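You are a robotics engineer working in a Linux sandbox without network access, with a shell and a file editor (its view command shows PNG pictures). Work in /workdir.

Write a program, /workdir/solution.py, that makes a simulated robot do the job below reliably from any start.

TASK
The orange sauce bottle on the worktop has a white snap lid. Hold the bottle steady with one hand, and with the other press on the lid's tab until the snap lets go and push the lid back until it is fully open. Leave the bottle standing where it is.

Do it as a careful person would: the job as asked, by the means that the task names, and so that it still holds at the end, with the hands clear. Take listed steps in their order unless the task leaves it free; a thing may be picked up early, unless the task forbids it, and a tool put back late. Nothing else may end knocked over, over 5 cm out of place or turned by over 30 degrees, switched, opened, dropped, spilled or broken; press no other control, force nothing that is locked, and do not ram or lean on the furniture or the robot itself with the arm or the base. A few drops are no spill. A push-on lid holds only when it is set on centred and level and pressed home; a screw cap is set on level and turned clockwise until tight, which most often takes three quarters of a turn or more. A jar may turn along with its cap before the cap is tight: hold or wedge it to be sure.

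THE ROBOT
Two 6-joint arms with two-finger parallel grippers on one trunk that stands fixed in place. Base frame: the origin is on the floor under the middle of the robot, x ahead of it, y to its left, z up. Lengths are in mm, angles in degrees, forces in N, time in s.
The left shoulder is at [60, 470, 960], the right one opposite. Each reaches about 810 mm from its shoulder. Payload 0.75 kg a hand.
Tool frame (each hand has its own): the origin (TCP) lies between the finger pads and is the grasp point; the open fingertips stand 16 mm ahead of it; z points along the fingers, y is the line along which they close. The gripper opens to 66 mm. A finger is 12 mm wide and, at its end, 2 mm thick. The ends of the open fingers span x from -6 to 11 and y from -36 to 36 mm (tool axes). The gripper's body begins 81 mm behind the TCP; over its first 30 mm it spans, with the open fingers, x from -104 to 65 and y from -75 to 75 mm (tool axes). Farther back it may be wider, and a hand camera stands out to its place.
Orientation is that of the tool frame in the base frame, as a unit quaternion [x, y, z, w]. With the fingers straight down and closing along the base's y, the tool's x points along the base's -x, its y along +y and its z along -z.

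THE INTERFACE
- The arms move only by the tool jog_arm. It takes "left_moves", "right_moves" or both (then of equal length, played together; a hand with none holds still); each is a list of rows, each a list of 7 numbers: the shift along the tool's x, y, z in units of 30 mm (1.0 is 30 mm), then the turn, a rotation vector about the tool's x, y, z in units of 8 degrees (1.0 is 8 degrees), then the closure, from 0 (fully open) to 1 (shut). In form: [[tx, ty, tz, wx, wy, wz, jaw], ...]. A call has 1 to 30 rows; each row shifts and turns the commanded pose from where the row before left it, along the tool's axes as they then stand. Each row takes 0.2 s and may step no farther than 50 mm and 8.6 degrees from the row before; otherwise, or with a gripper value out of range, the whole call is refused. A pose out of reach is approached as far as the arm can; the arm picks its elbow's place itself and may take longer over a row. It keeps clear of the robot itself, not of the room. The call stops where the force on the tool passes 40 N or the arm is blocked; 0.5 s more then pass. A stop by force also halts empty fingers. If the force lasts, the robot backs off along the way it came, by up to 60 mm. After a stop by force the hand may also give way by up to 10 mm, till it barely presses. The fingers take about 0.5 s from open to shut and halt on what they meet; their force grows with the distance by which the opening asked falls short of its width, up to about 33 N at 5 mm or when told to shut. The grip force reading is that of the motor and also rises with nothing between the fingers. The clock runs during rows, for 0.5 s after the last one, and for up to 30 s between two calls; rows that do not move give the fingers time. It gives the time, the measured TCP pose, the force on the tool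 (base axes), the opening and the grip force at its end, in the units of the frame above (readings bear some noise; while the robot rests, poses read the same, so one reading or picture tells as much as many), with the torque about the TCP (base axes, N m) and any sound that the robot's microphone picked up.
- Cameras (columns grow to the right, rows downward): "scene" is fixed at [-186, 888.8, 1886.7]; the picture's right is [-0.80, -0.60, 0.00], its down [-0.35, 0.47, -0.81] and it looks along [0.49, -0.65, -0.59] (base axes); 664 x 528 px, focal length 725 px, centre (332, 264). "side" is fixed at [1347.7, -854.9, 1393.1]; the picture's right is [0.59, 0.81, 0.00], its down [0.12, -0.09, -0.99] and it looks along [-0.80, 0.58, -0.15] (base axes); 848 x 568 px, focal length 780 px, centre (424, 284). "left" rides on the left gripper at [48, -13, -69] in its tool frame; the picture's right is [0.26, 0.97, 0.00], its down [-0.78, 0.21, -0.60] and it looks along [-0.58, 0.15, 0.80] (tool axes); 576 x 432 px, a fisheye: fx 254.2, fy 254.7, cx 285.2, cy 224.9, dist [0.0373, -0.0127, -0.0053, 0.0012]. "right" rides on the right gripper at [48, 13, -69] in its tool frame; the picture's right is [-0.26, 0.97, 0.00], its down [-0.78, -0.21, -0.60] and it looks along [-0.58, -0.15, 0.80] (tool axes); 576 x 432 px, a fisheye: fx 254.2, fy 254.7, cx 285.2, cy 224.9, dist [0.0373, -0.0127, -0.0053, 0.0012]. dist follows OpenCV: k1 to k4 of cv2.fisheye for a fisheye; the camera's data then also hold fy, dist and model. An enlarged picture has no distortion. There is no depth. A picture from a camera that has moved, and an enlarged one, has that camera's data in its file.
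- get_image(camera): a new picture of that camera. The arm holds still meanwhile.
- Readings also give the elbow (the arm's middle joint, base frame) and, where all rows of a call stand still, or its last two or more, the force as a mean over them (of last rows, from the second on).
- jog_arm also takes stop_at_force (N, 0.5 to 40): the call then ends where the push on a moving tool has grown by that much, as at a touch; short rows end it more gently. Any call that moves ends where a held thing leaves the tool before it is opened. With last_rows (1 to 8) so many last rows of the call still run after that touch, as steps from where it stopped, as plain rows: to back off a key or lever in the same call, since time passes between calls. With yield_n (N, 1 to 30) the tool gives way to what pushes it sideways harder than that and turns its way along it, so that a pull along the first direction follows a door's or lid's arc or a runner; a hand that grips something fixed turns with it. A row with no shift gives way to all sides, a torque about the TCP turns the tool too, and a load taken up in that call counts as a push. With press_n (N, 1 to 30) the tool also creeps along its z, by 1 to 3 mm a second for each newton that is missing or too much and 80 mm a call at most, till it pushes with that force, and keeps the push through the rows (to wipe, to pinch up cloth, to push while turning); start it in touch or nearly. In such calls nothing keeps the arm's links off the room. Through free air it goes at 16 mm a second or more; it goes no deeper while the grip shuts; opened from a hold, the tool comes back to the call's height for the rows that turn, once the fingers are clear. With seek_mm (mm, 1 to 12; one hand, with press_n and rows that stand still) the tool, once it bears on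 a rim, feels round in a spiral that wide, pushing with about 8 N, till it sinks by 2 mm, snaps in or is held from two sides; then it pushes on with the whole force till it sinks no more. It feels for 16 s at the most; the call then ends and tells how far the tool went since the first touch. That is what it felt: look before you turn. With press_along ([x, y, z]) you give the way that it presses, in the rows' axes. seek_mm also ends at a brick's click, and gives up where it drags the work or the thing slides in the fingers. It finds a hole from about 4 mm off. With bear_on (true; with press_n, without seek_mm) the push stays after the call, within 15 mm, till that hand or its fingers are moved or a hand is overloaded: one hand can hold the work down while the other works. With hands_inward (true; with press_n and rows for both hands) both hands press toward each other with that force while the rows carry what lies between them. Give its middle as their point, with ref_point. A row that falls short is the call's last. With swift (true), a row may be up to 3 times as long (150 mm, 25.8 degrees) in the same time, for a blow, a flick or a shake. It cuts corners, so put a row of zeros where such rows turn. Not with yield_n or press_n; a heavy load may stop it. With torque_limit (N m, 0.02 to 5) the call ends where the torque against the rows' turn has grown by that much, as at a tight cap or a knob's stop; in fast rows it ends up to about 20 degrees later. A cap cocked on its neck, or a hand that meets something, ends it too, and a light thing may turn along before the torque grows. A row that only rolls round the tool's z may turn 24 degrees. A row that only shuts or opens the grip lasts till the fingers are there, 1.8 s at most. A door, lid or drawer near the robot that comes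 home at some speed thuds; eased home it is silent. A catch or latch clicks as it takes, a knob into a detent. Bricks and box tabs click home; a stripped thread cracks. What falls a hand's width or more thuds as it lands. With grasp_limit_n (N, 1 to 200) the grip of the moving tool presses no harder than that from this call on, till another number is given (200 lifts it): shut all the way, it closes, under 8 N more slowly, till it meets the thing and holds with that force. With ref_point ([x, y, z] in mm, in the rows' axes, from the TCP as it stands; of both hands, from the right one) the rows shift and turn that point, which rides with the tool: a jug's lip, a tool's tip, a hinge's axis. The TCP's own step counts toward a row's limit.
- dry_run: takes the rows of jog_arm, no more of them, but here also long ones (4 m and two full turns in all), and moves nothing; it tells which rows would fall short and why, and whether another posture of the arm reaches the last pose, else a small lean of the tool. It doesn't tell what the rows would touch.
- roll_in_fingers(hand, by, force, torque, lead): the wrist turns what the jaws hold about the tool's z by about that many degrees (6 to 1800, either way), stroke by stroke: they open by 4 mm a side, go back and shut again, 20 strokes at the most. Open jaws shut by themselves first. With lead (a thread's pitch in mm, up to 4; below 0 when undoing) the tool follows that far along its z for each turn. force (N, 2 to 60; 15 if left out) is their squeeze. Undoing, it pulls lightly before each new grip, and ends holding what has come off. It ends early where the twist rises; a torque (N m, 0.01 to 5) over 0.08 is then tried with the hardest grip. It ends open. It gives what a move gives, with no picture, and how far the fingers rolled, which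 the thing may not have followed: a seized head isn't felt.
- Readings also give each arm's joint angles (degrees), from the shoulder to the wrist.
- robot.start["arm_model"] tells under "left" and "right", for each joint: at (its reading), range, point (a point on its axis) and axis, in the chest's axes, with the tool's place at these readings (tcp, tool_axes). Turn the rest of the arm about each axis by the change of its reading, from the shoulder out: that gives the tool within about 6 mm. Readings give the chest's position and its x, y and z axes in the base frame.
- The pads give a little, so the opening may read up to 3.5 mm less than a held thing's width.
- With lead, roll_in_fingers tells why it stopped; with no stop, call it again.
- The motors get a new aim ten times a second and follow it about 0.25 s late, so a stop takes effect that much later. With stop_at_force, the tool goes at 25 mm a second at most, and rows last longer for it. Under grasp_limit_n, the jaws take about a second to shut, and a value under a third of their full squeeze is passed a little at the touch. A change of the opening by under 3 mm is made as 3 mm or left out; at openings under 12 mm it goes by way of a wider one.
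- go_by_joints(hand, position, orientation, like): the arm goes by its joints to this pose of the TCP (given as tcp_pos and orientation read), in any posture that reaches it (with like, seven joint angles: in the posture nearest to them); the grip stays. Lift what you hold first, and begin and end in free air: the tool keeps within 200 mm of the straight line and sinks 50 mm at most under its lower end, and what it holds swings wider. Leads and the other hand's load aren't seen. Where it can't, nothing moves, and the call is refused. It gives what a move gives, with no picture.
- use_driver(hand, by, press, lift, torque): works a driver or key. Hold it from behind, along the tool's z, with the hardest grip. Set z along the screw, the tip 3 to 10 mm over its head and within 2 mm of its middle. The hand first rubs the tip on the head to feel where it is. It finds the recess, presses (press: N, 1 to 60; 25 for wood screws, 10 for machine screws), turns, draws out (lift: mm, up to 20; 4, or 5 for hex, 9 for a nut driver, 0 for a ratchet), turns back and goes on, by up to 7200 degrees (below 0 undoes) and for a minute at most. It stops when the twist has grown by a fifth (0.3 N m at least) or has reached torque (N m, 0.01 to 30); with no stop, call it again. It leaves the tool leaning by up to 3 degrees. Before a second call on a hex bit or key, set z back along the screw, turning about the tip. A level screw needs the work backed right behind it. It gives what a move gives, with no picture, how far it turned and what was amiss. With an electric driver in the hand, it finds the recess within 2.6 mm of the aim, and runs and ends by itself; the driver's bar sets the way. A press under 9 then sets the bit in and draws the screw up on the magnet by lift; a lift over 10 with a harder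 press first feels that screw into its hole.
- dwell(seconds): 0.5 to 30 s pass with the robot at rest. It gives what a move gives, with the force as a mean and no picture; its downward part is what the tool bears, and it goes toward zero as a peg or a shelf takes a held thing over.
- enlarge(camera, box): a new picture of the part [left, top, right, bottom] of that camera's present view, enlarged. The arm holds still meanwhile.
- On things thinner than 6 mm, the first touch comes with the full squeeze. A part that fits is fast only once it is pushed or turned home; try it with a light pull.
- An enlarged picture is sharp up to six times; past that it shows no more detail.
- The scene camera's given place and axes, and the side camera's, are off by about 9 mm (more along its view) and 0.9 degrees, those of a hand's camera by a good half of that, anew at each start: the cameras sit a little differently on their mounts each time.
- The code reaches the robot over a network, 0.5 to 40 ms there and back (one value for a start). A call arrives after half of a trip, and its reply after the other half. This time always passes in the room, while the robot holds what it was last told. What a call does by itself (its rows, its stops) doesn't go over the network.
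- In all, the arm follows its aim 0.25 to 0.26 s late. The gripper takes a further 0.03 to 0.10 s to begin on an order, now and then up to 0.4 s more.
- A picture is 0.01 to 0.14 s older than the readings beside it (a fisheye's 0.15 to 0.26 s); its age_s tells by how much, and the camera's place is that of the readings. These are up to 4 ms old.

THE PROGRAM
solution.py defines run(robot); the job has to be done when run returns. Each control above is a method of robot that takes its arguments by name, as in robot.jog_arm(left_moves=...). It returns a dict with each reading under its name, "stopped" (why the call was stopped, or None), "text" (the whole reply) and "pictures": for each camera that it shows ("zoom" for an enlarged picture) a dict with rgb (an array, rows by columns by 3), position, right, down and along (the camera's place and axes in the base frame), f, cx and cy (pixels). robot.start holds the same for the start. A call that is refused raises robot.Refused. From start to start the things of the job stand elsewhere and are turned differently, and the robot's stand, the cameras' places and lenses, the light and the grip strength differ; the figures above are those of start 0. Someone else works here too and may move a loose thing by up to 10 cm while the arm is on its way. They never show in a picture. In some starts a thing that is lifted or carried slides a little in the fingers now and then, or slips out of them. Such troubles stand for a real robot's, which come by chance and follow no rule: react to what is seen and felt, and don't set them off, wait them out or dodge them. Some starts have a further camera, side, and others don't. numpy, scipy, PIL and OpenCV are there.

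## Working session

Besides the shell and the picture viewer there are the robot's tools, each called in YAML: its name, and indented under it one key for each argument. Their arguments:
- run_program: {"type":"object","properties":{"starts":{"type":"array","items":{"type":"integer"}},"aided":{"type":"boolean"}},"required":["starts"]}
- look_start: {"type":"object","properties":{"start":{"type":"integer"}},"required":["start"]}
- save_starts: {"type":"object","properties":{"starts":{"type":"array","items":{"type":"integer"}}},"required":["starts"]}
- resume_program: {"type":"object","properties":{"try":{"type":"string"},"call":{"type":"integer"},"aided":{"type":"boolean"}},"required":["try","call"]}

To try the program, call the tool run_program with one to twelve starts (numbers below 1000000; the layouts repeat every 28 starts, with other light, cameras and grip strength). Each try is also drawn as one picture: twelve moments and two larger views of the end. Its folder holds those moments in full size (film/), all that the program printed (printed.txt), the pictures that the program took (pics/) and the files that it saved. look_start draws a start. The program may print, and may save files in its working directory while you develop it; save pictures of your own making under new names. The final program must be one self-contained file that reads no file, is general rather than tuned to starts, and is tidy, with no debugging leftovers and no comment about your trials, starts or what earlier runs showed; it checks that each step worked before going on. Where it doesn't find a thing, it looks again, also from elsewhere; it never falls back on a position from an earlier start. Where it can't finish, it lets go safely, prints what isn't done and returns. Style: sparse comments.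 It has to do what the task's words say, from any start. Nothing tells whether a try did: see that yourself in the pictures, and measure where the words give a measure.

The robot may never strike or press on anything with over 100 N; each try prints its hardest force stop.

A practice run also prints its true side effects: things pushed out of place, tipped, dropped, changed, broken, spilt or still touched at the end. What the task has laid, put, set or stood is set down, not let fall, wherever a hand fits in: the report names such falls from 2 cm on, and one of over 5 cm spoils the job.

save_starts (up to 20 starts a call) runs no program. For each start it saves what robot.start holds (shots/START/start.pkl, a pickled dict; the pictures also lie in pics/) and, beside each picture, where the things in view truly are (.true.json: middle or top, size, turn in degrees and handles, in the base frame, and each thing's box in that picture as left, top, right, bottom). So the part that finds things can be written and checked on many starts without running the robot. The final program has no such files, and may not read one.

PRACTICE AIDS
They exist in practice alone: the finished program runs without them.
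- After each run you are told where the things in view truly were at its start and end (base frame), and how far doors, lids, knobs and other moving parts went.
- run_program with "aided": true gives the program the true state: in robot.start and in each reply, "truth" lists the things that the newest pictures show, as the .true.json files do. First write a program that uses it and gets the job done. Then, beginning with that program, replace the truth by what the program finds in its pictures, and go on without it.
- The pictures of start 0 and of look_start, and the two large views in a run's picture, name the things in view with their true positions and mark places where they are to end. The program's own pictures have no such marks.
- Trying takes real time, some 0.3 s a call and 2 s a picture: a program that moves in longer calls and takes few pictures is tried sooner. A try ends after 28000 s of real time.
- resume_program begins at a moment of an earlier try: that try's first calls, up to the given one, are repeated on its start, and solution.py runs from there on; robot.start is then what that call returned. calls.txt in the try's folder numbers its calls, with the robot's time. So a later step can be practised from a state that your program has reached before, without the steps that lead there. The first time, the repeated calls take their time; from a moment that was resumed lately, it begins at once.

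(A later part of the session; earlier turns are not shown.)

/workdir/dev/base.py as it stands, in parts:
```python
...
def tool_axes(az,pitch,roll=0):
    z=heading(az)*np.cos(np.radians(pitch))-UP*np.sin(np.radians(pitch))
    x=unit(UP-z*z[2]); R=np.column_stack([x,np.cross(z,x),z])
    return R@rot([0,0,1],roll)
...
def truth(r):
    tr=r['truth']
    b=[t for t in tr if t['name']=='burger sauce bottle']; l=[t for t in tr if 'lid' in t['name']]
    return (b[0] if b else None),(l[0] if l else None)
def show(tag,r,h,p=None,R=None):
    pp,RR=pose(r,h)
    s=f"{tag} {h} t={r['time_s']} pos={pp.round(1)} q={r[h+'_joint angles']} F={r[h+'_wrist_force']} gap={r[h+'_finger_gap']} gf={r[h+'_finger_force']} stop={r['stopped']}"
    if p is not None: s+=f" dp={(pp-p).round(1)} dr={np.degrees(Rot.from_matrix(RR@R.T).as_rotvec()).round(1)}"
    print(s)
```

run_program:
  starts: [20]
  aided: true

```text
start 20: the program ran to its end; ended at 37 s after 50 calls; force stops 0; side effects: none; picture: runs/004_start20/film.png
truly, at the start (base frame, mm): burger sauce bottle middle [435.0, -23.0, 1012.0], turned 154.0 degrees; burger sauce bottle flip lid middle [435.0, -23.0, 1114.0], turned to -0.0 degrees (shut 0.0, open 150.0)
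truly, at the end (base frame, mm): burger sauce bottle middle [435.0, -23.0, 1012.0], turned 154.0 degrees; burger sauce bottle flip lid middle [435.0, -23.0, 1114.0], turned to -0.0 degrees (shut 0.0, open 150.0)
truly, parts that move: burger sauce bottle flip lid turns from 0 (shut) to 150 (open) degrees: -0 at the start, -0 to -0 on the way, -0 at the end; casserole drawer slides from 0 (shut) to 456 (open) mm: 0 at the start, 0 to 0 on the way, 0 at the end
 stop=None dp=[  2.3  -2.3 -12.1] dr=[-1.2  1.1  0.7]
up right t=27.5 pos=[ 393.2  -77.6 1106.4] q=[49.1, -2.3, 0.0, 118.5, -4.7, -19.6, -175.7] F=[-5.5, -5.8, -6.0] gap=65.9 gf=0.1 stop=None dp=[  2.5  -1.8 -13.7] dr=[-1.3  1.2  0.7]
up right t=28.2 pos=[ 393.4  -76.8 1106.8] q=[49.1, -2.3, 0.0, 118.2, -5.0, -18.9, -175.5] F=[-3.6, -4.5, -8.6] gap=65.9 gf=0.0 stop=None dp=[  2.5  -1.2 -16.3] dr=[-1.5  1.3  0.7]
dn right t=29.0 pos=[ 393.4  -76.7 1107. ] q=[49.1, -2.3, 0.0, 118.2, -5.0, -18.9, -175.4] F=[0.5, 0.0, -0.1] gap=65.9 gf=0.1 stop=None dp=[  2.7  -0.9 -13.1] dr=[-1.5  1.3  0.7]
dn right t=29.7 pos=[ 393.5  -76.8 1108.9] q=[49.1, -2.3, 0.0, 118.2, -4.9, -19.5, -175.4] F=[2.9, 1.8, 3.0] gap=65.9 gf=0.0 stop=None dp=[ 3.  -0.8 -8.2] dr=[-1.   1.1  0.8]
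dn right t=30.4 pos=[ 393.6  -76.9 1109.6] q=[49.1, -2.3, 0.0, 118.4, -4.7, -20.2, -175.6] F=[3.5, 2.6, 5.9] gap=65.9 gf=0.1 stop=None dp=[ 3.3 -0.7 -4.5] dr=[-0.7  0.8  0.6]
dn right t=31.2 pos=[ 392.7  -77.4 1108.5] q=[49.1, -2.3, 0.0, 118.7, -4.6, -20.8, -175.8] F=[3.6, 1.6, 7.4] gap=65.9 gf=0.0 stop=None dp=[ 2.5 -1.  -2.6] dr=[-0.6  0.6  0.6]
y+ right t=31.9 pos=[ 393.1  -77.9 1107.9] q=[48.9, -2.3, 0.0, 118.9, -5.5, -21.0, -175.0] F=[-0.5, 2.6, 4.9] gap=65.9 gf=0.0 stop=None dp=[ 0.6  0.5 -3.2] dr=[-0.6  0.6  0.8]
y+ right t=32.6 pos=[ 394.8  -79.7 1107.5] q=[48.4, -2.3, 0.0, 118.9, -6.7, -21.0, -174.0] F=[-1.6, 1.0, 5.0] gap=65.9 gf=0.1 stop=None dp=[ 0.   0.6 -3.6] dr=[-0.6  0.5  0.9]
y+ right t=33.3 pos=[ 397.2  -81.8 1107.3] q=[47.9, -2.3, 0.0, 118.9, -8.2, -21.1, -172.6] F=[-2.0, 1.0, 5.7] gap=65.9 gf=0.1 stop=None dp=[ 0.1  0.4 -3.8] dr=[-0.6  0.5  0.9]
y- right t=34.1 pos=[ 396.7  -81.3 1107.3] q=[48.1, -2.3, 0.0, 119.0, -7.1, -21.1, -173.6] F=[1.3, -0.1, 6.8] gap=65.9 gf=0.0 stop=None dp=[ 1.9 -1.  -3.8] dr=[-0.5  0.7  0.7]
y- right t=34.8 pos=[ 394.6  -79.5 1107.1] q=[48.6, -2.3, 0.0, 119.0, -5.8, -21.1, -174.8] F=[3.0, 1.8, 6.4] gap=65.9 gf=0.0 stop=None dp=[ 2.1 -1.1 -4. ] dr=[-0.5  0.7  0.7]
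y- right t=35.5 pos=[ 393.1  -78.2 1107.2] q=[49.0, -2.3, 0.0, 119.0, -4.6, -21.1, -175.9] F=[3.1, 0.3, 5.3] gap=65.9 gf=0.0 stop=None dp=[ 2.9 -1.8 -3.9] dr=[-0.6  0.6  0.6]
1.66 times; it has an f, cx and cy of its own
shut right t=36.7 pos=[ 391.9  -77.3 1106.5] q=[49.0, -2.2, 0.0, 119.0, -5.6, -21.1, -174.8] F=[-1.2, -0.3, 2.6] gap=0.0 gf=26.2 stop=None dp=[ 1.7 -0.9 -4.6] dr=[-0.5  0.7  1.1]
dict_keys(['stopped', 'text', '1.66 times; it has an f, cx and cy of its own', 'truth', 'pictures'])
```

```bash
cd /workdir && head -50 runs/004_start20/printed.txt | cut -c1-220; ls runs/004_start20/pics | grep png | tr '\n' ' '
```

```text
time_s: 3.3
left_tcp_pos: [337.8, 103.5, 1117.9]
left_orientation: [0.664, -0.328, 0.605, 0.292]
left_wrist_force: [-0.7, -0.3, 7.0]
left_ft_torque: [0.35, 0.37, 0.0]
left_finger_gap: 65.9
left_finger_force: 0.1
left_joint angles: [53.4, -13.1, 0.0, 128.5, 4.1, -19.9, 175.8]
left_elbow: [54.2, 477.9, 1266.0]
right_tcp_pos: [300.9, -469.6, 1158.2]
right_orientation: [0.0, 1.0, 0.002, -0.003]
right_wrist_force: [0.1, 0.3, 1.3]
right_ft_torque: [-0.08, 0.04, -0.04]
right_finger_gap: 65.9
right_finger_force: 0.1
right_joint angles: [0.0, -19.2, 0.0, 90.8, 0.2, 108.9, 0.0]
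right_elbow: [17.2, -470.2, 1263.1]
chest position: [-0.0, 0.1, 960.2]
chest axes: [[1.0, 0.0, 0.0], [0.0, 1.0, 0.0], [0.0, 0.0, 1.0]]
go left t=3.3 pos=[ 337.8  103.5 1117.9] q=[53.4, -13.1, 0.0, 128.5, 4.1, -19.9, 175.8] F=[-0.7, -0.3, 7.0] gap=65.9 gf=0.1 stop=None dp=[-0.7 -0.4 -1. ] dr=[ 0.8 -0.1  0.6]
zero left t=4.0 pos=[ 337.   103.  1117.6] q=[53.7, -13.0, 0.0, 128.6, 5.3, -20.2, 174.9] F=[0.0, 2.0, 7.7] gap=65.9 gf=0.0 stop=None dp=[-1.5 -0.9 -1.3] dr=[0.5 0.1 0.8]
[]
zero left t=4.8 pos=[ 336.9  103.  1117.3] q=[53.8, -13.0, 0.0, 128.6, 5.3, -20.2, 174.9] F=[-0.1, 0.1, 7.7] gap=65.9 gf=0.1 stop=None dp=[-1.6 -0.9 -1.6] dr=[0.6 0.1 0.8]
[]
fw left t=5.6 pos=[ 352.5   81.2 1108.9] q=[53.7, -7.5, 0.0, 124.2, 5.0, -20.5, 175.1] F=[-7.7, 8.3, 0.6] gap=65.9 gf=0.1 stop=None dp=[-4.1  1.1 -7.4] dr=[1.1 0.5 0.7]
fw left t=6.3 pos=[ 371.2   57.6 1106.9] q=[53.5, -1.9, 0.0, 118.4, 4.2, -20.6, 175.9] F=[-6.9, 9.1, -0.5] gap=65.9 gf=0.1 stop=None dp=[-3.5  1.3 -6.8] dr=[1.1 0.4 0.8]
fw left t=7.0 pos=[ 389.9   33.  1105.8] q=[53.4, 3.6, 0.0, 112.0, 4.0, -19.8, 176.0] F=[-7.9, 8.9, -2.7] gap=65.9 gf=0.0 stop=None dp=[-2.9  0.5 -5.3] dr=[0.9 0.3 0.8]
up left t=7.8 pos=[ 390.6   31.9 1106.2] q=[53.4, 3.8, 0.0, 111.6, 4.1, -19.3, 176.0] F=[-7.3, 10.3, -3.9] gap=65.9 gf=0.1 stop=None dp=[-2.3 -0.4 -7.9] dr=[1.1 0.4 0.5]
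up left t=8.5 pos=[ 391.3   31.4 1107.6] q=[53.4, 3.8, 0.0, 111.2, 4.2, -18.9, 175.9] F=[-6.6, 9.8, -3.8] gap=65.9 gf=0.1 stop=None dp=[-1.8 -0.7 -9.5] dr=[1.1 0.5 0.7]
up left t=9.2 pos=[ 391.8   31.  1108.6] q=[53.4, 3.8, 0.0, 110.9, 4.3, -18.4, 175.7] F=[-6.4, 8.5, -4.8] gap=65.9 gf=0.1 stop=None dp=[ -1.5  -0.9 -11.5] dr=[1.2 0.6 0.7]
up left t=10.0 pos=[ 392.4   30.4 1110.4] q=[53.4, 3.8, 0.0, 110.5, 4.5, -18.0, 175.6] F=[-5.6, 7.7, -3.9] gap=65.9 gf=0.1 stop=None dp=[ -1.   -1.3 -12.7] dr=[1.3 0.6 0.7]
dn left t=10.7 pos=[ 392.3   30.3 1110.5] q=[53.4, 3.8, 0.0, 110.4, 4.3, -17.9, 175.7] F=[-1.9, 2.1, 2.4] gap=65.9 gf=0.0 stop=None dp=[-1.  -1.6 -9.6] dr=[1.3 0.6 0.7]
dn left t=11.4 pos=[ 392.2   30.6 1110.8] q=[53.4, 3.8, 0.0, 110.6, 4.3, -18.5, 175.7] F=[2.4, -2.9, 6.0] gap=65.9 gf=0.1 stop=None dp=[-0.9 -1.5 -6.3] dr=[1.  0.3 0.8]
dn left t=12.1 pos=[ 391.9   30.9 1109.6] q=[53.4, 3.8, 0.0, 110.9, 4.3, -19.0, 175.7] F=[1.2, -1.3, 5.8] gap=65.9 gf=0.1 stop=None dp=[-1.  -1.4 -4.5] dr=[0.9 0.3 0.7]
dn left t=12.9 pos=[ 392.    31.1 1108.4] q=[53.4, 3.9, 0.0, 111.2, 4.3, -19.5, 175.7] F=[0.6, -0.5, 6.1] gap=65.9 gf=0.0 stop=None dp=[-0.8 -1.4 -2.7] dr=[0.8 0.1 0.7]
y+ left t=13.6 pos=[ 390.5   30.7 1106.5] q=[53.7, 3.9, 0.0, 111.4, 5.2, -19.7, 175.0] F=[1.4, 0.1, 5.7] gap=65.9 gf=0.1 stop=None dp=[ 0.1  0.  -4.6] dr=[0.8 0.3 0.7]
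y+ left t=14.3 pos=[ 387.6   28.6 1106.4] q=[54.2, 4.0, 0.0, 111.4, 6.7, -19.7, 173.6] F=[1.8, 0.8, 5.9] gap=65.9 gf=0.1 stop=None dp=[-0.4 -0.3 -4.7] dr=[0.9 0.3 0.8]
y+ left t=15.1 pos=[ 385.3   26.9 1106.2] q=[54.7, 4.0, 0.0, 111.4, 8.0, -19.8, 172.4] F=[2.3, -0.7, 5.9] gap=65.9 gf=0.0 stop=None dp=[-0.3 -0.2 -4.9] dr=[0.9 0.3 0.8]
y- left t=15.8 pos=[ 386.1   27.5 1106.1] q=[54.5, 4.0, 0.0, 111.5, 6.9, -19.8, 173.4] F=[-1.2, -0.8, 5.3] gap=65.9 gf=0.1 stop=None dp=[-1.9 -1.4 -5. ] dr=[0.8 0.3 0.6]
y- left t=16.5 pos=[ 388.1   29.1 1105.6] q=[54.0, 4.0, 0.0, 111.5, 5.7, -19.8, 174.5] F=[1.2, -3.6, 5.1] gap=65.9 gf=0.2 stop=None dp=[-2.3 -1.6 -5.5] dr=[0.9 0.3 0.5]
y- left t=17.2 pos=[ 390.6   31.  1105.6] q=[53.5, 4.0, 0.0, 111.6, 4.3, -19.8, 175.8] F=[-0.4, -1.3, 3.9] gap=65.9 gf=0.0 stop=None dp=[-2.2 -1.5 -5.5] dr=[0.9 0.2 0.6]
1.66 times; it has an f, cx and cy of its own
shut left t=18.4 pos=[ 391.7   31.6 1106.1] q=[53.5, 4.0, 0.0, 111.6, 4.9, -20.0, 175.2] F=[-0.8, 1.4, 3.1] gap=0.0 gf=25.9 stop=None dp=[-1.1 -0.9 -5. ] dr=[0.7 0.2 0.8]
time_s: 21.7
left_tcp_pos: [391.8, 31.9, 1105.2]
left_orientation: [0.666, -0.326, 0.604, 0.292]
left_wrist_force: [-0.5, 1.9, 3.1]
left_ft_torque: [0.0, 0.11, 0.03]
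left_finger_gap: 0.0
left_finger_force: 25.6
000_left.png 000_right.png 000_scene.png 000_side.png 024_left.png 025_zoom.png 027_zoom.png 051_right.png 052_zoom.png 054_zoom.png 055_zoom.png 056_zoom.png 
```

View /workdir/runs/004_start20/film.png

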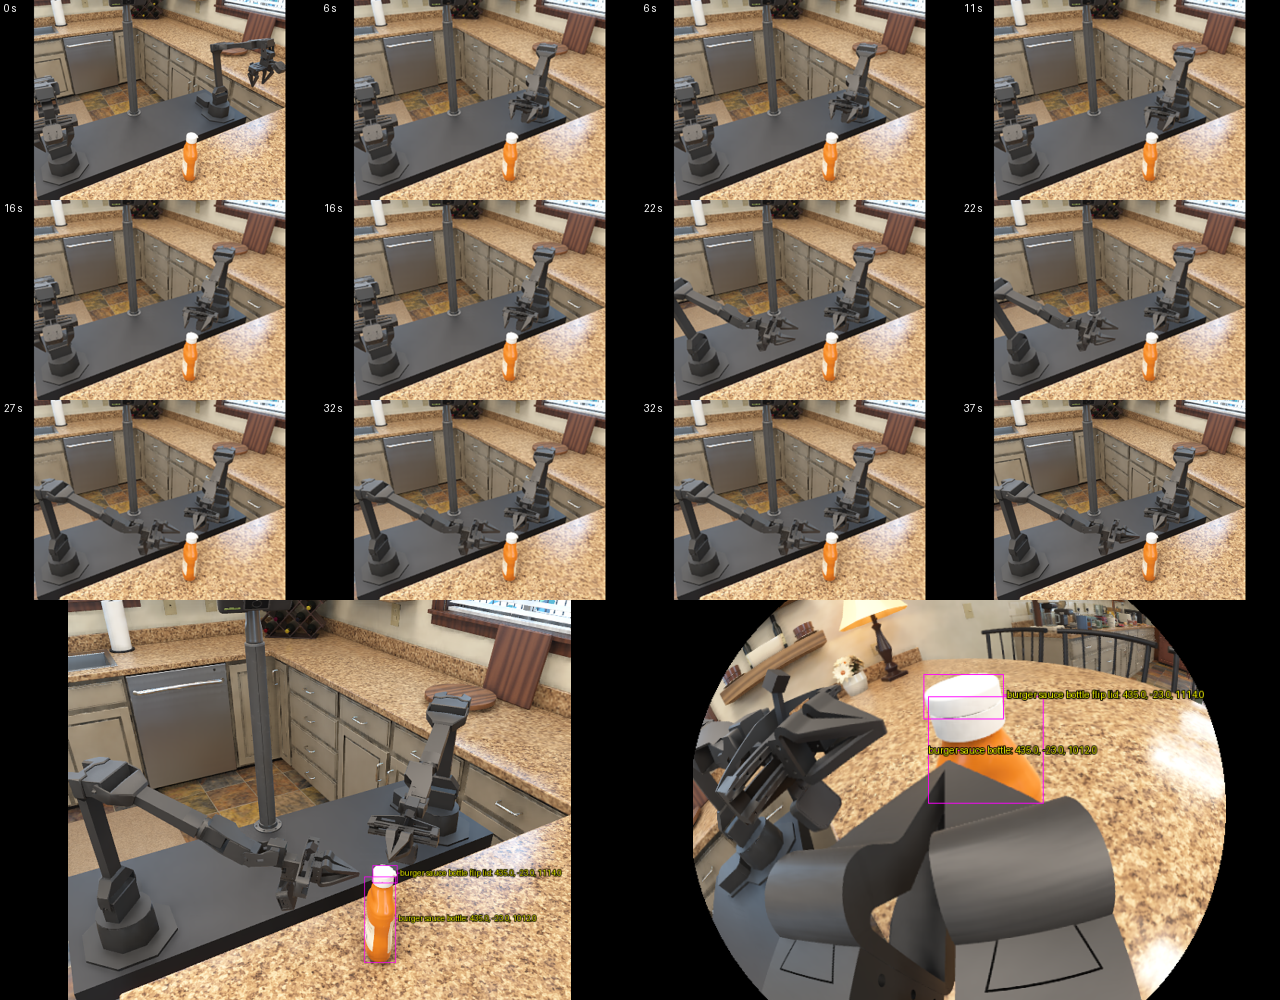

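```bash
cd /workdir && cat > dev/mont.py <<'EOF'
import sys
from PIL import Image
def mont(files,cols,out,scale=1.0):
    ims=[Image.open(f).convert('RGB') if isinstance(f,str) else Image.fromarray(f) for f in files]
    ims=[i.resize((int(i.width*scale),int(i.height*scale))) for i in ims]
    w=max(i.width for i in ims); h=max(i.height for i in ims)
    W=Image.new('RGB',(w*cols,h*((len(ims)+cols-1)//cols)))
    for k,i in enumerate(ims): W.paste(i,((k%cols)*w,(k//cols)*h))
    W.save(out)
if __name__=='__main__':
    mont(sys.argv[4:],int(sys.argv[2]),sys.argv[1],float(sys.argv[3]))
EOF
cd runs/004_start20/pics; python3 ../../../dev/mont.py ../../../dev/a.png 3 1 024_left.png 025_zoom.png 027_zoom.png 051_right.png 052_zoom.png 054_zoom.png;  python3 ../../../dev/mont.py ../../../dev/b.png 2 1 055_zoom.png 056_zoom.png; cat 024_left.json 025_zoom.json; sed -n 50,70p ../printed.txt | cut -c1-200
```

```text
{"position": [362.0, 89.1, 1160.5], "right": [-0.7471, -0.6157, 0.2506], "down": [-0.5733, 0.4061, -0.7116], "along": [0.3364, -0.6753, -0.6564], "f": 254.2, "cx": 285.2, "cy": 224.9, "fy": 254.7, "dist": [0.0373, -0.0127, -0.0053, 0.0012], "model": "fisheye", "age_s": 0.187}{"position": [362.0, 89.2, 1160.5], "right": [-0.7471, -0.6157, 0.2506], "down": [-0.5733, 0.4061, -0.7116], "along": [0.3364, -0.6752, -0.6564], "f": 421.7, "cx": 288.2, "cy": 298.8, "age_s": 0.194}left_finger_force: 25.6
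left_joint angles: [53.5, 4.0, 0.0, 111.6, 4.9, -20.0, 175.2]
left_elbow: [107.9, 404.9, 1255.1]
right_tcp_pos: [336.6, -146.5, 1113.8]
right_orientation: [0.674, 0.314, 0.603, -0.288]
right_wrist_force: [3.5, 3.4, 4.8]
right_ft_torque: [-0.26, 0.38, -0.09]
right_finger_gap: 65.9
right_finger_force: 0.1
right_joint angles: [48.6, -19.5, 0.0, 134.7, -5.9, -19.1, -174.1]
right_elbow: [31.0, -503.1, 1263.0]
chest position: [-0.0, 0.1, 960.2]
chest axes: [[1.0, 0.0, 0.0], [0.0, 1.0, 0.0], [0.0, 0.0, 1.0]]
go right t=21.7 pos=[ 336.6 -146.5 1113.8] q=[48.6, -19.5, 0.0, 134.7, -5.9, -19.1, -174.1] F=[3.5, 3.4, 4.8] gap=65.9 gf=0.1 stop=None dp=[ 4.  -1.4 -5.1] dr=[-0.5  1.1  0.5]
zero right t=22.4 pos=[ 336.1 -146.2 1113.5] q=[48.7, -19.6, 0.0, 134.8, -5.9, -19.1, -174.4] F=[4.8, 4.7, 5.1] gap=65.9 gf=0.0 stop=None dp=[ 3.5 -1.1 -5.4] dr=[-0.8  1.   0.6]
[]
zero right t=23.1 pos=[ 336.  -146.  1113.2] q=[48.7, -19.6, 0.0, 134.8, -5.9, -19.2, -174.4] F=[4.5, 3.0, 4.0] gap=65.9 gf=0.0 stop=None dp=[ 3.4 -0.9 -5.7] dr=[-0.8  1.   0.6]
[]
fw right t=23.9 pos=[ 351.8 -126.3 1108.5] q=[48.9, -14.1, 0.0, 130.8, -5.1, -20.3, -175.3] F=[-6.2, -8.6, -0.7] gap=65.9 gf=0.1 stop=None dp=[ 0.  -4.1 -7.8] dr=[-1.1  1.   0.8]
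fw right t=24.6 pos=[ 371.9 -103.2 1104.7] q=[48.9, -8.1, 0.0, 125.5, -4.8, -21.1, -175.6] F=[-6.9, -9.7, -0.4] gap=65.9 gf=0.1 stop=None dp=[ 0.9 -3.9 -9. ] dr=[-1.1  1.1  0.7]
fw right t=25.3 pos=[ 391.5  -79.9 1104.8] q=[49.0, -2.5, 0.0, 119.6, -4.6, -21.2, -175.8] F=[-6.9, -10.1, -2.9] gap=65.9 gf=0.0 stop=None dp=[ 1.3 -3.5 -6.3] dr=[-0.7  0.7  0.6]
```

View /workdir/dev/a.png

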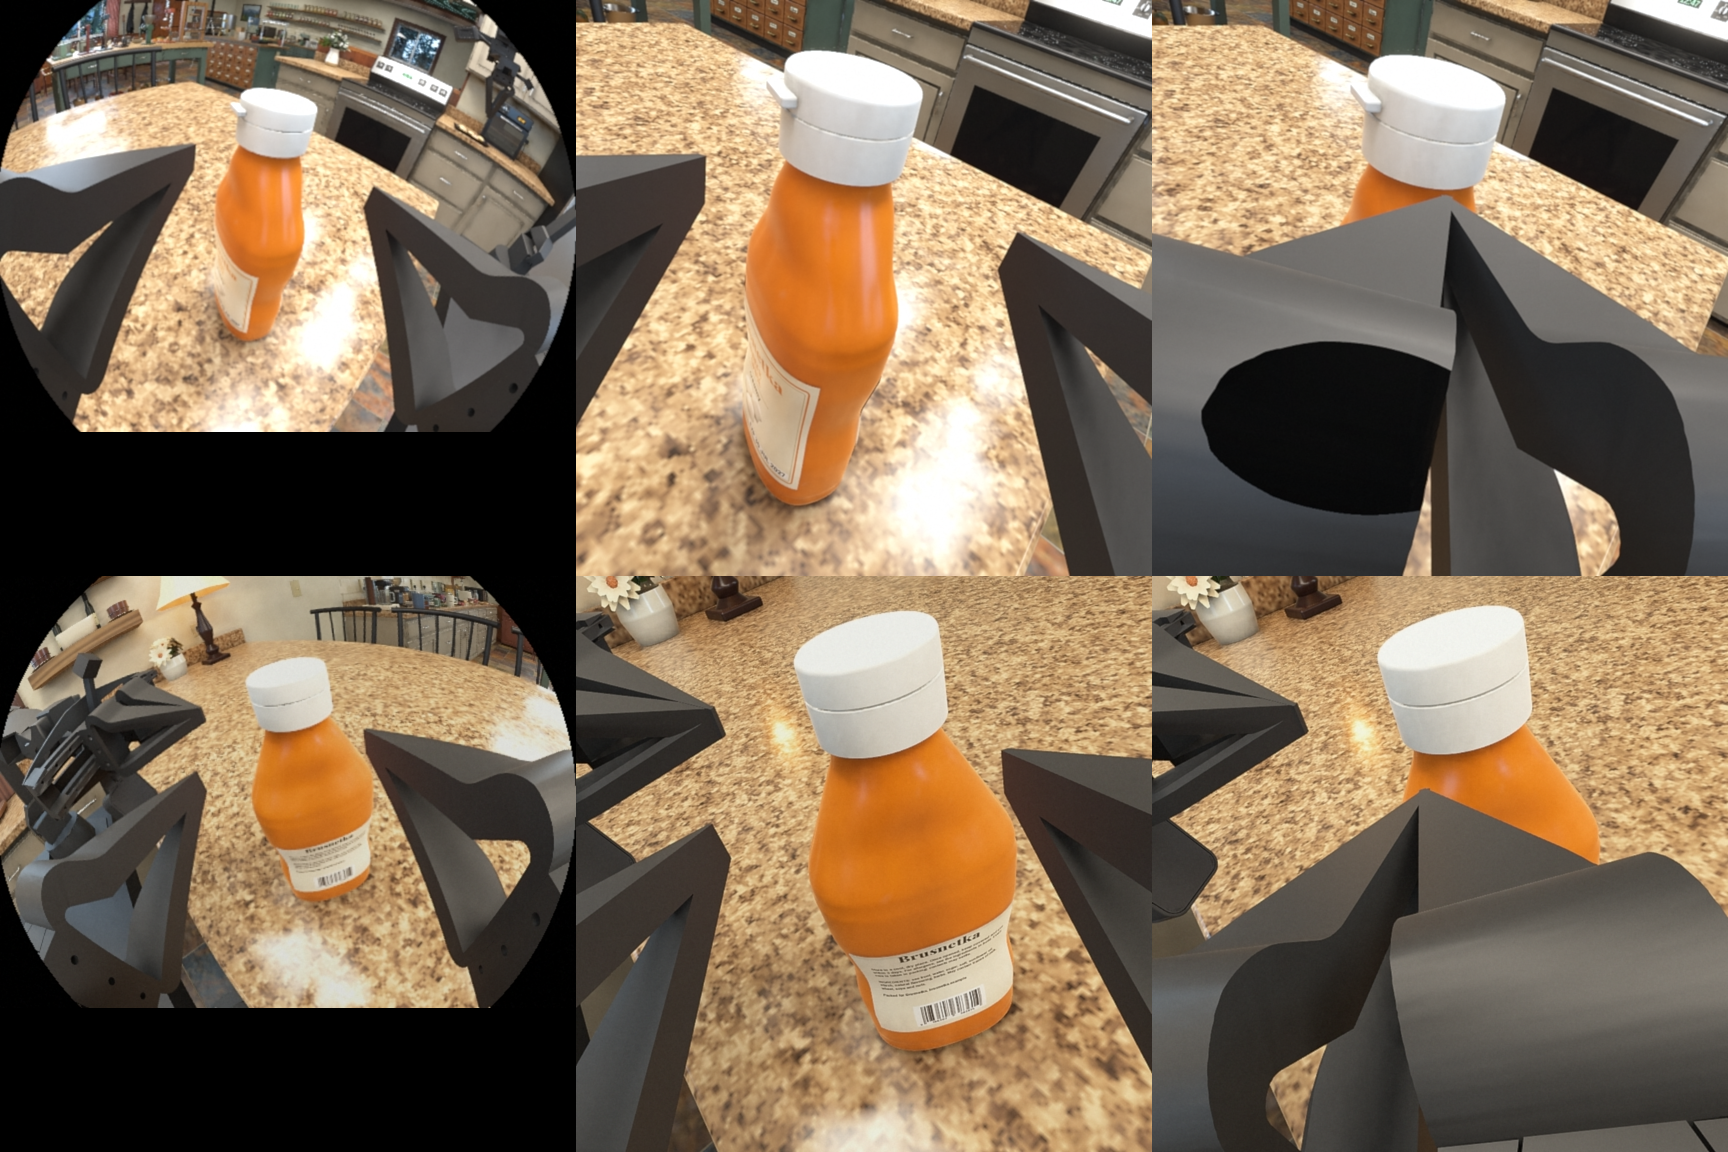

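View /workdir/dev/b.png

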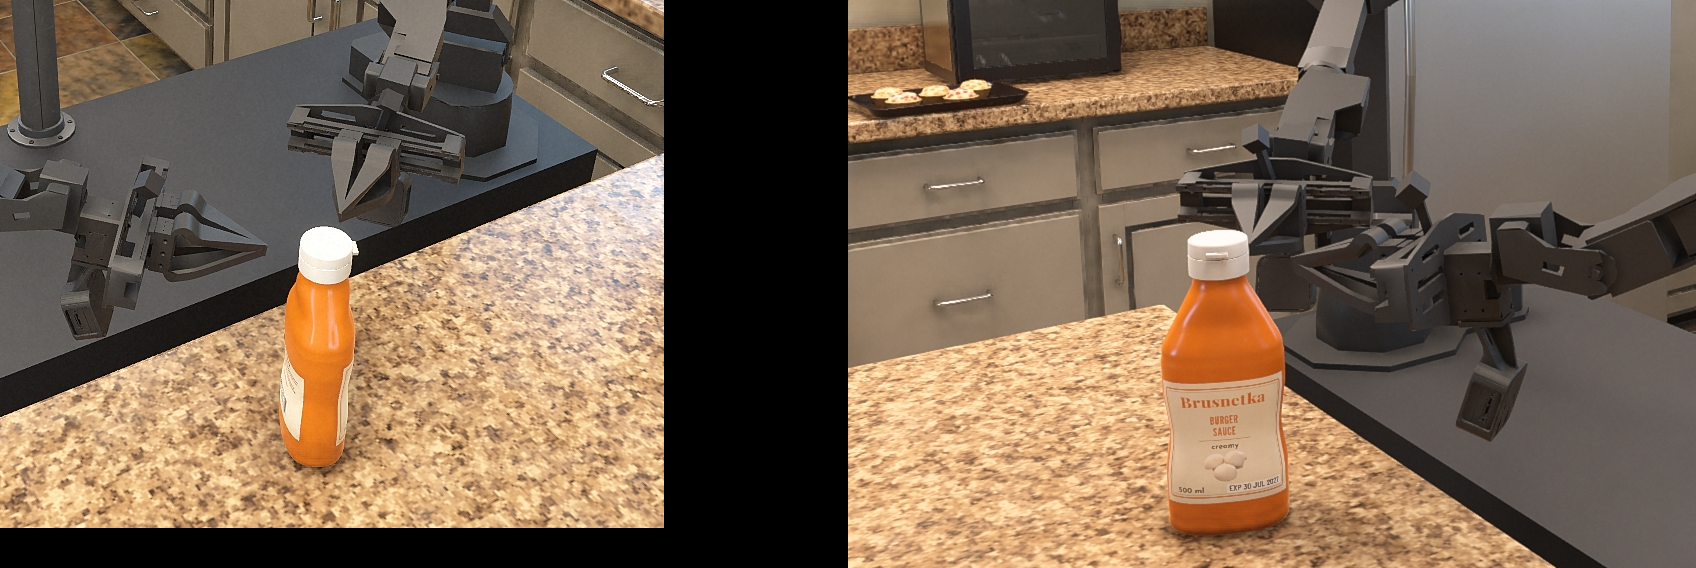

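```bash
cd /workdir && cat >> dev/base.py <<'EOF'
def project(c,P):
    d=np.asarray(P,float)-c['position']
    x,y,z=d@c['right'],d@c['down'],d@c['along']
    if c.get('model')=='fisheye':
        r=np.hypot(x,y)+1e-9; t=np.arctan2(r,z); k=c['dist']
        s=t*(1+k[0]*t**2+k[1]*t**4+k[2]*t**6+k[3]*t**8)/r
        return np.stack([c['cx']+c['f']*x*s,c['cy']+c['fy']*y*s],-1)
    return np.stack([c['cx']+c['f']*x/z,c['cy']+c['f']*y/z],-1)
def zoom(robot,cam,pic,P,half):
    u,v=project(pic,P); h=half*pic['f']/np.linalg.norm(np.asarray(P)-pic['position']); H,W=pic['rgb'].shape[:2]
    k=1 if cam in('left','right') else W/H
    return robot.enlarge(camera=cam,box=[int(max(0,u-h*k)),int(max(0,v-h)),int(min(W,u+h*k)),int(min(H,v+h))])['pictures']['zoom']
EOF
cat > dev/e2.py <<'EOF'
def run(robot):
    s=robot.start
    b,l=truth(s); c=np.array(b['centre'])
    log={'b':b,'l':l}
    for cam in ('scene','side'):
        if cam in s['pictures']:
            log[cam]=zoom(robot,cam,s['pictures'][cam],[c[0],c[1],1017],125)
    for h,sy,roll in (('left',470,-12),('right',-470,12)):
        az=np.degrees(np.arctan2(c[1]-sy,c[0]-60))
        R=tool_axes(az,0,roll)
        p=np.array([c[0],c[1],1135])-R[:,2]*130
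        r=robot.go_by_joints(hand=h,position=list(p),orientation=list(Rot.from_matrix(R).as_quat()))
        show('go',r,h,p,R)
        r=robot.jog_arm(**{h+'_moves':[[0,0,0,0,0,0,0]]})
        pic=robot.get_image(camera=h)['pictures'][h]
        log[h]=dict(r=r,raw=pic,z=zoom(robot,h,pic,[c[0],c[1],1040],115))
        log[h]['f']=[]
        if abs(b['yaw'])<60:
          for j in (0,0.33,0.66,0.9):
            r=robot.jog_arm(**{h+'_moves':[[0,0,0,0,0,0,j]]*2})
            log[h]['f'].append((r,robot.enlarge(camera=h,box=[165,65,405,305])['pictures']['zoom']))
    pickle.dump(log,open('log.pkl','wb'))
EOF
cat dev/base.py dev/e2.py > solution.py
```

```text
(no output)
```

run_program:
  starts: [1,2,3,5,8,9,10,13,17,23]
  aided: true

```text
start 1: the program ran to its end; ended at 8 s after 10 calls; force stops 0; side effects: none; picture: runs/005_start1/film.png
truly, at the start (base frame, mm): burger sauce bottle middle [529.0, -64.0, 1012.0], turned -163.0 degrees; burger sauce bottle flip lid middle [529.0, -64.0, 1114.0], turned to -0.0 degrees (shut 0.0, open 150.0)
truly, at the end (base frame, mm): burger sauce bottle middle [529.0, -64.0, 1012.0], turned -163.0 degrees; burger sauce bottle flip lid middle [529.0, -64.0, 1114.0], turned to -0.0 degrees (shut 0.0, open 150.0); casserole drawer middle [555.0, -175.0, 745.0], slid to 0.0 (shut 0.0, open 456.0)
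truly, parts that move: burger sauce bottle flip lid turns from 0 (shut) to 150 (open) degrees: -0 at the start, -0 to -0 on the way, -0 at the end; casserole drawer slides from 0 (shut) to 456 (open) mm: 0 at the start, 0 to 0 on the way, 0 at the end
go left t=3.4 pos=[ 445.2   34.8 1132.1] q=[48.5, 8.6, 0.0, 103.6, 0.1, -21.6, -167.9] F=[2.3, -2.0, 6.7] gap=66.0 gf=0.0 stop=None dp=[ 2.   1.1 -2.9] dr=[0.3 0.6 0.3]
go right t=7.6 pos=[ 431.5 -148.9 1133.6] q=[40.8, -7.4, 0.0, 123.0, -0.4, -25.0, -167.4] F=[2.3, 0.9, 8.1] gap=66.0 gf=0.1 stop=None dp=[ 0.8  0.2 -1.4] dr=[-0.2  0.6  0. ]

start 2: the program ran to its end; ended at 8 s after 10 calls; force stops 0; side effects: none; picture: runs/005_start2/film.png
truly, at the start (base frame, mm): burger sauce bottle middle [494.0, -146.0, 1012.0], turned 100.0 degrees; burger sauce bottle flip lid middle [494.0, -146.0, 1114.0], turned to -0.0 degrees (shut 0.0, open 150.0)
truly, at the end (base frame, mm): burger sauce bottle middle [494.0, -146.0, 1012.0], turned 100.0 degrees; burger sauce bottle flip lid middle [494.0, -146.0, 1114.0], turned to -0.0 degrees (shut 0.0, open 150.0); casserole drawer middle [555.0, -225.0, 745.0], slid to 0.0 (shut 0.0, open 456.0)
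truly, parts that move: burger sauce bottle flip lid turns from 0 (shut) to 150 (open) degrees: -0 at the start, -0 to -0 on the way, -0 at the end; casserole drawer slides from 0 (shut) to 456 (open) mm: 0 at the start, 0 to 0 on the way, 0 at the end
go left t=3.4 pos=[ 420.5  -39.5 1130.4] q=[54.8, 16.2, 0.0, 92.8, 0.9, -18.2, -168.9] F=[1.0, -1.9, 6.2] gap=66.0 gf=0.0 stop=None dp=[ 1.4  0.2 -4.6] dr=[0.8 0.5 0.2]
go right t=7.6 pos=[ 394.6 -223.3 1122.9] q=[36.7, -21.3, 0.0, 137.3, 1.5, -24.2, -169.3] F=[11.6, 8.0, 0.8] gap=66.0 gf=0.1 stop=None dp=[  4.8   0.5 -12.1] dr=[-0.9  1.6 -0.8]

start 3: the program ran to its end; ended at 18 s after 26 calls; force stops 0; side effects: none; picture: runs/005_start3/film.png
truly, at the start (base frame, mm): burger sauce bottle middle [402.0, 21.0, 1012.0], turned -48.0 degrees; burger sauce bottle flip lid middle [402.0, 21.0, 1114.0], turned to -0.0 degrees (shut 0.0, open 150.0)
truly, at the end (base frame, mm): burger sauce bottle middle [402.0, 21.0, 1012.0], turned -48.0 degrees; burger sauce bottle flip lid middle [402.0, 21.0, 1114.0], turned to -0.0 degrees (shut 0.0, open 150.0)
truly, parts that move: burger sauce bottle flip lid turns from 0 (shut) to 150 (open) degrees: -0 at the start, -0 to -0 on the way, -0 at the end
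go left t=3.6 pos=[ 325.1  125.3 1133.3] q=[52.5, -18.0, 0.0, 133.3, 0.0, -24.8, -167.9] F=[0.1, -1.0, 6.7] gap=66.0 gf=0.0 stop=None dp=[ 1.9  0.9 -1.7] dr=[0.4 0.5 0.2]
go right t=12.4 pos=[ 328.6  -86.3 1133.2] q=[55.0, -11.5, 0.0, 127.2, 0.2, -24.9, -168.2] F=[2.0, 0.8, 8.0] gap=66.0 gf=0.1 stop=None dp=[ 0.9 -0.6 -1.8] dr=[-0.6  0.6 -0.2]

start 5: the program ran to its end; ended at 8 s after 10 calls; force stops 0; side effects: none; picture: runs/005_start5/film.png
truly, at the start (base frame, mm): burger sauce bottle middle [523.0, -21.0, 1012.0], turned -95.0 degrees; burger sauce bottle flip lid middle [523.0, -21.0, 1114.0], turned to -0.0 degrees (shut 0.0, open 150.0)
truly, at the end (base frame, mm): burger sauce bottle middle [523.0, -21.0, 1012.0], turned -95.0 degrees; burger sauce bottle flip lid middle [523.0, -21.0, 1114.0], turned to -0.0 degrees (shut 0.0, open 150.0); casserole drawer middle [605.0, 25.0, 745.0], slid to 0.0 (shut 0.0, open 456.0)
truly, parts that move: burger sauce bottle flip lid turns from 0 (shut) to 150 (open) degrees: -0 at the start, -0 to -0 on the way, -0 at the end; casserole drawer slides from 0 (shut) to 456 (open) mm: 0 at the start, 0 to 0 on the way, 0 at the end
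go left t=3.5 pos=[ 436.2   74.7 1131.7] q=[46.5, 2.4, 0.0, 111.7, 0.3, -23.3, -168.3] F=[2.6, -2.1, 6.7] gap=65.9 gf=0.2 stop=None dp=[ 2.4  1.1 -3.3] dr=[0.6 0.6 0.4]
go right t=7.6 pos=[ 430.9 -112.3 1133. ] q=[44.1, -2.9, 0.0, 118.2, 0.7, -24.8, -168.6] F=[0.8, 0.6, 6.7] gap=65.9 gf=0.1 stop=None dp=[ 1.2 -0.8 -2. ] dr=[-0.3  0.4 -0.2]

start 8: the program ran to its end; ended at 8 s after 10 calls; force stops 0; side effects: none; picture: runs/005_start8/film.png
truly, at the start (base frame, mm): burger sauce bottle middle [496.0, -48.0, 1012.0], turned 124.0 degrees; burger sauce bottle flip lid middle [496.0, -48.0, 1114.0], turned to -0.0 degrees (shut 0.0, open 150.0)
truly, at the end (base frame, mm): burger sauce bottle middle [496.0, -48.0, 1012.0], turned 124.0 degrees; burger sauce bottle flip lid middle [496.0, -48.0, 1114.0], turned to -0.0 degrees (shut 0.0, open 150.0); casserole drawer middle [555.0, -275.0, 745.0], slid to 0.0 (shut 0.0, open 456.0)
truly, parts that move: burger sauce bottle flip lid turns from 0 (shut) to 150 (open) degrees: -0 at the start, -0 to -0 on the way, -0 at the end; casserole drawer slides from 0 (shut) to 456 (open) mm: 0 at the start, 0 to 0 on the way, 0 at the end
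go left t=3.4 pos=[ 413.9   52.2 1131.8] q=[49.7, 2.8, 0.0, 111.4, -0.2, -23.7, -167.5] F=[1.5, -0.8, 7.6] gap=65.9 gf=0.0 stop=None dp=[ 1.6  0.7 -3.2] dr=[0.2 0.7 0.1]
go right t=7.5 pos=[ 403.8 -139.3 1133. ] q=[44.0, -9.9, 0.0, 125.8, 0.7, -25.3, -168.6] F=[2.1, -0.4, 7.7] gap=65.9 gf=0.2 stop=None dp=[ 1.2 -0.9 -2. ] dr=[-0.3  0.5 -0.3]

start 9: the program ran to its end; ended at 8 s after 10 calls; force stops 0; side effects: none; picture: runs/005_start9/film.png
truly, at the start (base frame, mm): burger sauce bottle middle [388.0, -132.0, 1012.0], turned -102.0 degrees; burger sauce bottle flip lid middle [388.0, -132.0, 1114.0], turned to -0.0 degrees (shut 0.0, open 150.0)
truly, at the end (base frame, mm): burger sauce bottle middle [388.0, -132.0, 1012.0], turned -102.0 degrees; burger sauce bottle flip lid middle [388.0, -132.0, 1114.0], turned to -0.0 degrees (shut 0.0, open 150.0)
truly, parts that move: burger sauce bottle flip lid turns from 0 (shut) to 150 (open) degrees: -0 at the start, -0 to -0 on the way, -0 at the end
go left t=3.5 pos=[ 327.5  -17.5 1131.7] q=[61.2, 4.2, 0.0, 109.5, 0.0, -22.9, -167.7] F=[0.1, -2.3, 7.0] gap=66.0 gf=0.0 stop=None dp=[ 1.7  0.3 -3.3] dr=[0.6 0.6 0.2]
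go right t=7.6 pos=[ 300.1 -223.4 1128.5] q=[45.7, -38.2, 0.0, 147.4, -0.3, -17.8, -167.6] F=[8.9, 7.7, 4.7] gap=66.0 gf=0.1 stop=None dp=[ 2.6  1.9 -6.5] dr=[-0.9  1.2 -0. ]

start 10: the program ran to its end; ended at 17 s after 26 calls; force stops 0; side effects: none; picture: runs/005_start10/film.png
truly, at the start (base frame, mm): burger sauce bottle middle [487.0, -56.0, 1012.0], turned 53.0 degrees; burger sauce bottle flip lid middle [487.0, -56.0, 1114.0], turned to -0.0 degrees (shut 0.0, open 150.0)
truly, at the end (base frame, mm): burger sauce bottle middle [487.0, -56.0, 1012.0], turned 53.0 degrees; burger sauce bottle flip lid middle [487.0, -56.0, 1114.0], turned to -0.0 degrees (shut 0.0, open 150.0)
truly, parts that move: burger sauce bottle flip lid turns from 0 (shut) to 150 (open) degrees: -0 at the start, -0 to -0 on the way, -0 at the end; casserole drawer slides from 0 (shut) to 456 (open) mm: 0 at the start, 0 to 0 on the way, 0 at the end
go left t=3.5 pos=[ 407.1   45.7 1131.9] q=[50.7, 2.9, 0.0, 111.2, 0.0, -23.3, -167.9] F=[0.7, -0.8, 7.1] gap=66.0 gf=0.1 stop=None dp=[ 2.   0.8 -3.1] dr=[0.5 0.7 0.2]
go right t=12.0 pos=[ 394.3 -146.9 1133.2] q=[44.1, -12.1, 0.0, 128.0, 0.3, -25.3, -168.2] F=[0.2, -1.3, 7.5] gap=66.0 gf=0.0 stop=None dp=[ 0.6 -0.4 -1.8] dr=[-0.3  0.5 -0.1]

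start 13: the program ran to its end; ended at 8 s after 10 calls; force stops 0; side effects: none; picture: runs/005_start13/film.png
truly, at the start (base frame, mm): burger sauce bottle middle [316.0, -184.0, 1012.0], turned -84.0 degrees; burger sauce bottle flip lid middle [316.0, -184.0, 1114.0], turned to -0.0 degrees (shut 0.0, open 150.0)
truly, at the end (base frame, mm): burger sauce bottle middle [316.0, -184.0, 1012.0], turned -84.0 degrees; burger sauce bottle flip lid middle [316.0, -184.0, 1114.0], turned to -0.0 degrees (shut 0.0, open 150.0)
truly, parts that move: burger sauce bottle flip lid turns from 0 (shut) to 150 (open) degrees: -0 at the start, -0 to -0 on the way, -0 at the end
go left t=3.5 pos=[ 270.8  -62.6 1131.5] q=[68.4, 7.1, 0.0, 105.6, -0.2, -21.7, -167.6] F=[0.9, -2.0, 7.2] gap=66.0 gf=0.0 stop=None dp=[ 2.2  0.3 -3.5] dr=[0.8 0.6 0.1]
go right t=7.2 pos=[ 232.5 -281.5 1131.4] q=[46.8, -64.2, 0.0, 156.1, -36.3, -1.5, -131.7] F=[5.1, 4.8, 6.3] gap=66.0 gf=0.1 stop=None dp=[ 3.2 -0.6 -3.6] dr=[-0.5  0.6 -0.5]

start 17: the program ran to its end; ended at 8 s after 10 calls; force stops 0; side effects: none; picture: runs/005_start17/film.png
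truly, at the start (base frame, mm): burger sauce bottle middle [599.0, 55.0, 1012.0], turned -78.0 degrees; burger sauce bottle flip lid middle [599.0, 55.0, 1114.0], turned to -0.0 degrees (shut 0.0, open 150.0)
truly, at the end (base frame, mm): burger sauce bottle middle [599.0, 55.0, 1012.0], turned -78.0 degrees; burger sauce bottle flip lid middle [599.0, 55.0, 1114.0], turned to -0.0 degrees (shut 0.0, open 150.0)
truly, parts that move: burger sauce bottle flip lid turns from 0 (shut) to 150 (open) degrees: -0 at the start, -0 to -0 on the way, -0 at the end
go left t=3.4 pos=[ 497.1  134.5 1132.6] q=[37.5, 3.4, 0.0, 110.5, 0.0, -23.3, -168.1] F=[2.1, 1.1, 6.9] gap=66.0 gf=0.1 stop=None dp=[ 1.1  0.2 -2.4] dr=[0.4 0.4 0.1]
go right t=7.4 pos=[ 507.3  -36.4 1129. ] q=[44.1, 16.1, 0.0, 93.3, -0.5, -18.6, -167.4] F=[-0.2, -2.3, 5.0] gap=66.0 gf=0.1 stop=None dp=[ 1.4 -0.7 -6. ] dr=[-0.5  0.8  0. ]

start 23: the program ran to its end; ended at 8 s after 10 calls; force stops 0; side effects: none; picture: runs/005_start23/film.png
truly, at the start (base frame, mm): burger sauce bottle middle [510.0, 14.0, 1012.0], turned -150.0 degrees; burger sauce bottle flip lid middle [510.0, 14.0, 1114.0], turned to -0.0 degrees (shut 0.0, open 150.0)
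truly, at the end (base frame, mm): burger sauce bottle middle [510.0, 14.0, 1012.0], turned -150.0 degrees; burger sauce bottle flip lid middle [510.0, 14.0, 1114.0], turned to -0.0 degrees (shut 0.0, open 150.0); casserole drawer middle [605.0, -225.0, 745.0], slid to 0.0 (shut 0.0, open 456.0)
truly, parts that move: burger sauce bottle flip lid turns from 0 (shut) to 150 (open) degrees: -0 at the start, -0 to -0 on the way, -0 at the end; casserole drawer slides from 0 (shut) to 456 (open) mm: 0 at the start, 0 to 0 on the way, 0 at the end
go left t=3.5 pos=[ 419.9  107.4 1133.1] q=[45.3, -3.8, 0.0, 119.0, 0.4, -24.6, -168.3] F=[1.0, 1.7, 6.7] gap=66.0 gf=0.0 stop=None dp=[ 1.2  0.9 -1.9] dr=[0.5 0.6 0.3]
go right t=7.5 pos=[ 422.8  -82.2 1133.7] q=[46.9, -0.3, 0.0, 114.7, -0.1, -23.8, -167.4] F=[1.4, 2.1, 8.4] gap=66.0 gf=0.1 stop=None dp=[ 1.3 -1.  -1.3] dr=[-0.1  0.8 -0. ]
```

```bash
cd /workdir && python3 -c "
import pickle,sys
sys.path.insert(0,'dev')
from mont import mont
ims=[]
for s in (1,2,3,5,8,9,10,13,17,23):
    L=pickle.load(open(f'runs/005_start{s}/log.pkl','rb'))
    ims+=[L['left']['z']['rgb'],L['right']['z']['rgb']]
mont(ims,5,'dev/a.png',0.65)
L=pickle.load(open(f'runs/005_start10/log.pkl','rb'))
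mont([z['rgb'] for h in ('left','right') for r,z in L[h]['f']],4,'dev/b.png',0.85)
for h in ('left','right'):
  for r,z in L[h]['f']: print(r[h+'_finger_gap'],z['f'],z['cx'],z['cy'],z['along'],L[h]['raw']['along'])
print({k:v for k,v in L['left']['z'].items() if k!='rgb'})
"
```

```text
66.0 491.7 288.3 393.7 [ 0.2938 -0.7864 -0.5435] [ 0.2941 -0.7866 -0.543 ]
43.9 491.7 288.3 393.7 [ 0.2971 -0.7884 -0.5386] [ 0.2941 -0.7866 -0.543 ]
22.1 491.7 288.3 393.7 [ 0.2891 -0.7911 -0.539 ] [ 0.2941 -0.7866 -0.543 ]
6.0 491.7 288.3 393.7 [ 0.2876 -0.7912 -0.5396] [ 0.2941 -0.7866 -0.543 ]
66.0 491.7 288.3 393.7 [ 0.3859  0.7478 -0.5402] [ 0.3862  0.7479 -0.5399]
43.9 491.7 288.3 393.7 [ 0.3864  0.7472 -0.5406] [ 0.3862  0.7479 -0.5399]
22.1 491.7 288.3 393.7 [ 0.3798  0.7501 -0.5415] [ 0.3862  0.7479 -0.5399]
6.0 491.7 288.3 393.7 [ 0.3868  0.7458 -0.5424] [ 0.3862  0.7479 -0.5399]
{'position': array([ 381. ,  113.6, 1177.1]), 'right': array([-0.6861, -0.5693,  0.4531]), 'down': array([-0.6655,  0.2393, -0.7071]), 'along': array([ 0.2941, -0.7866, -0.543 ]), 'f': 486.3, 'cx': 398.5, 'cy': 331.4, 'age_s': 0.161}
```

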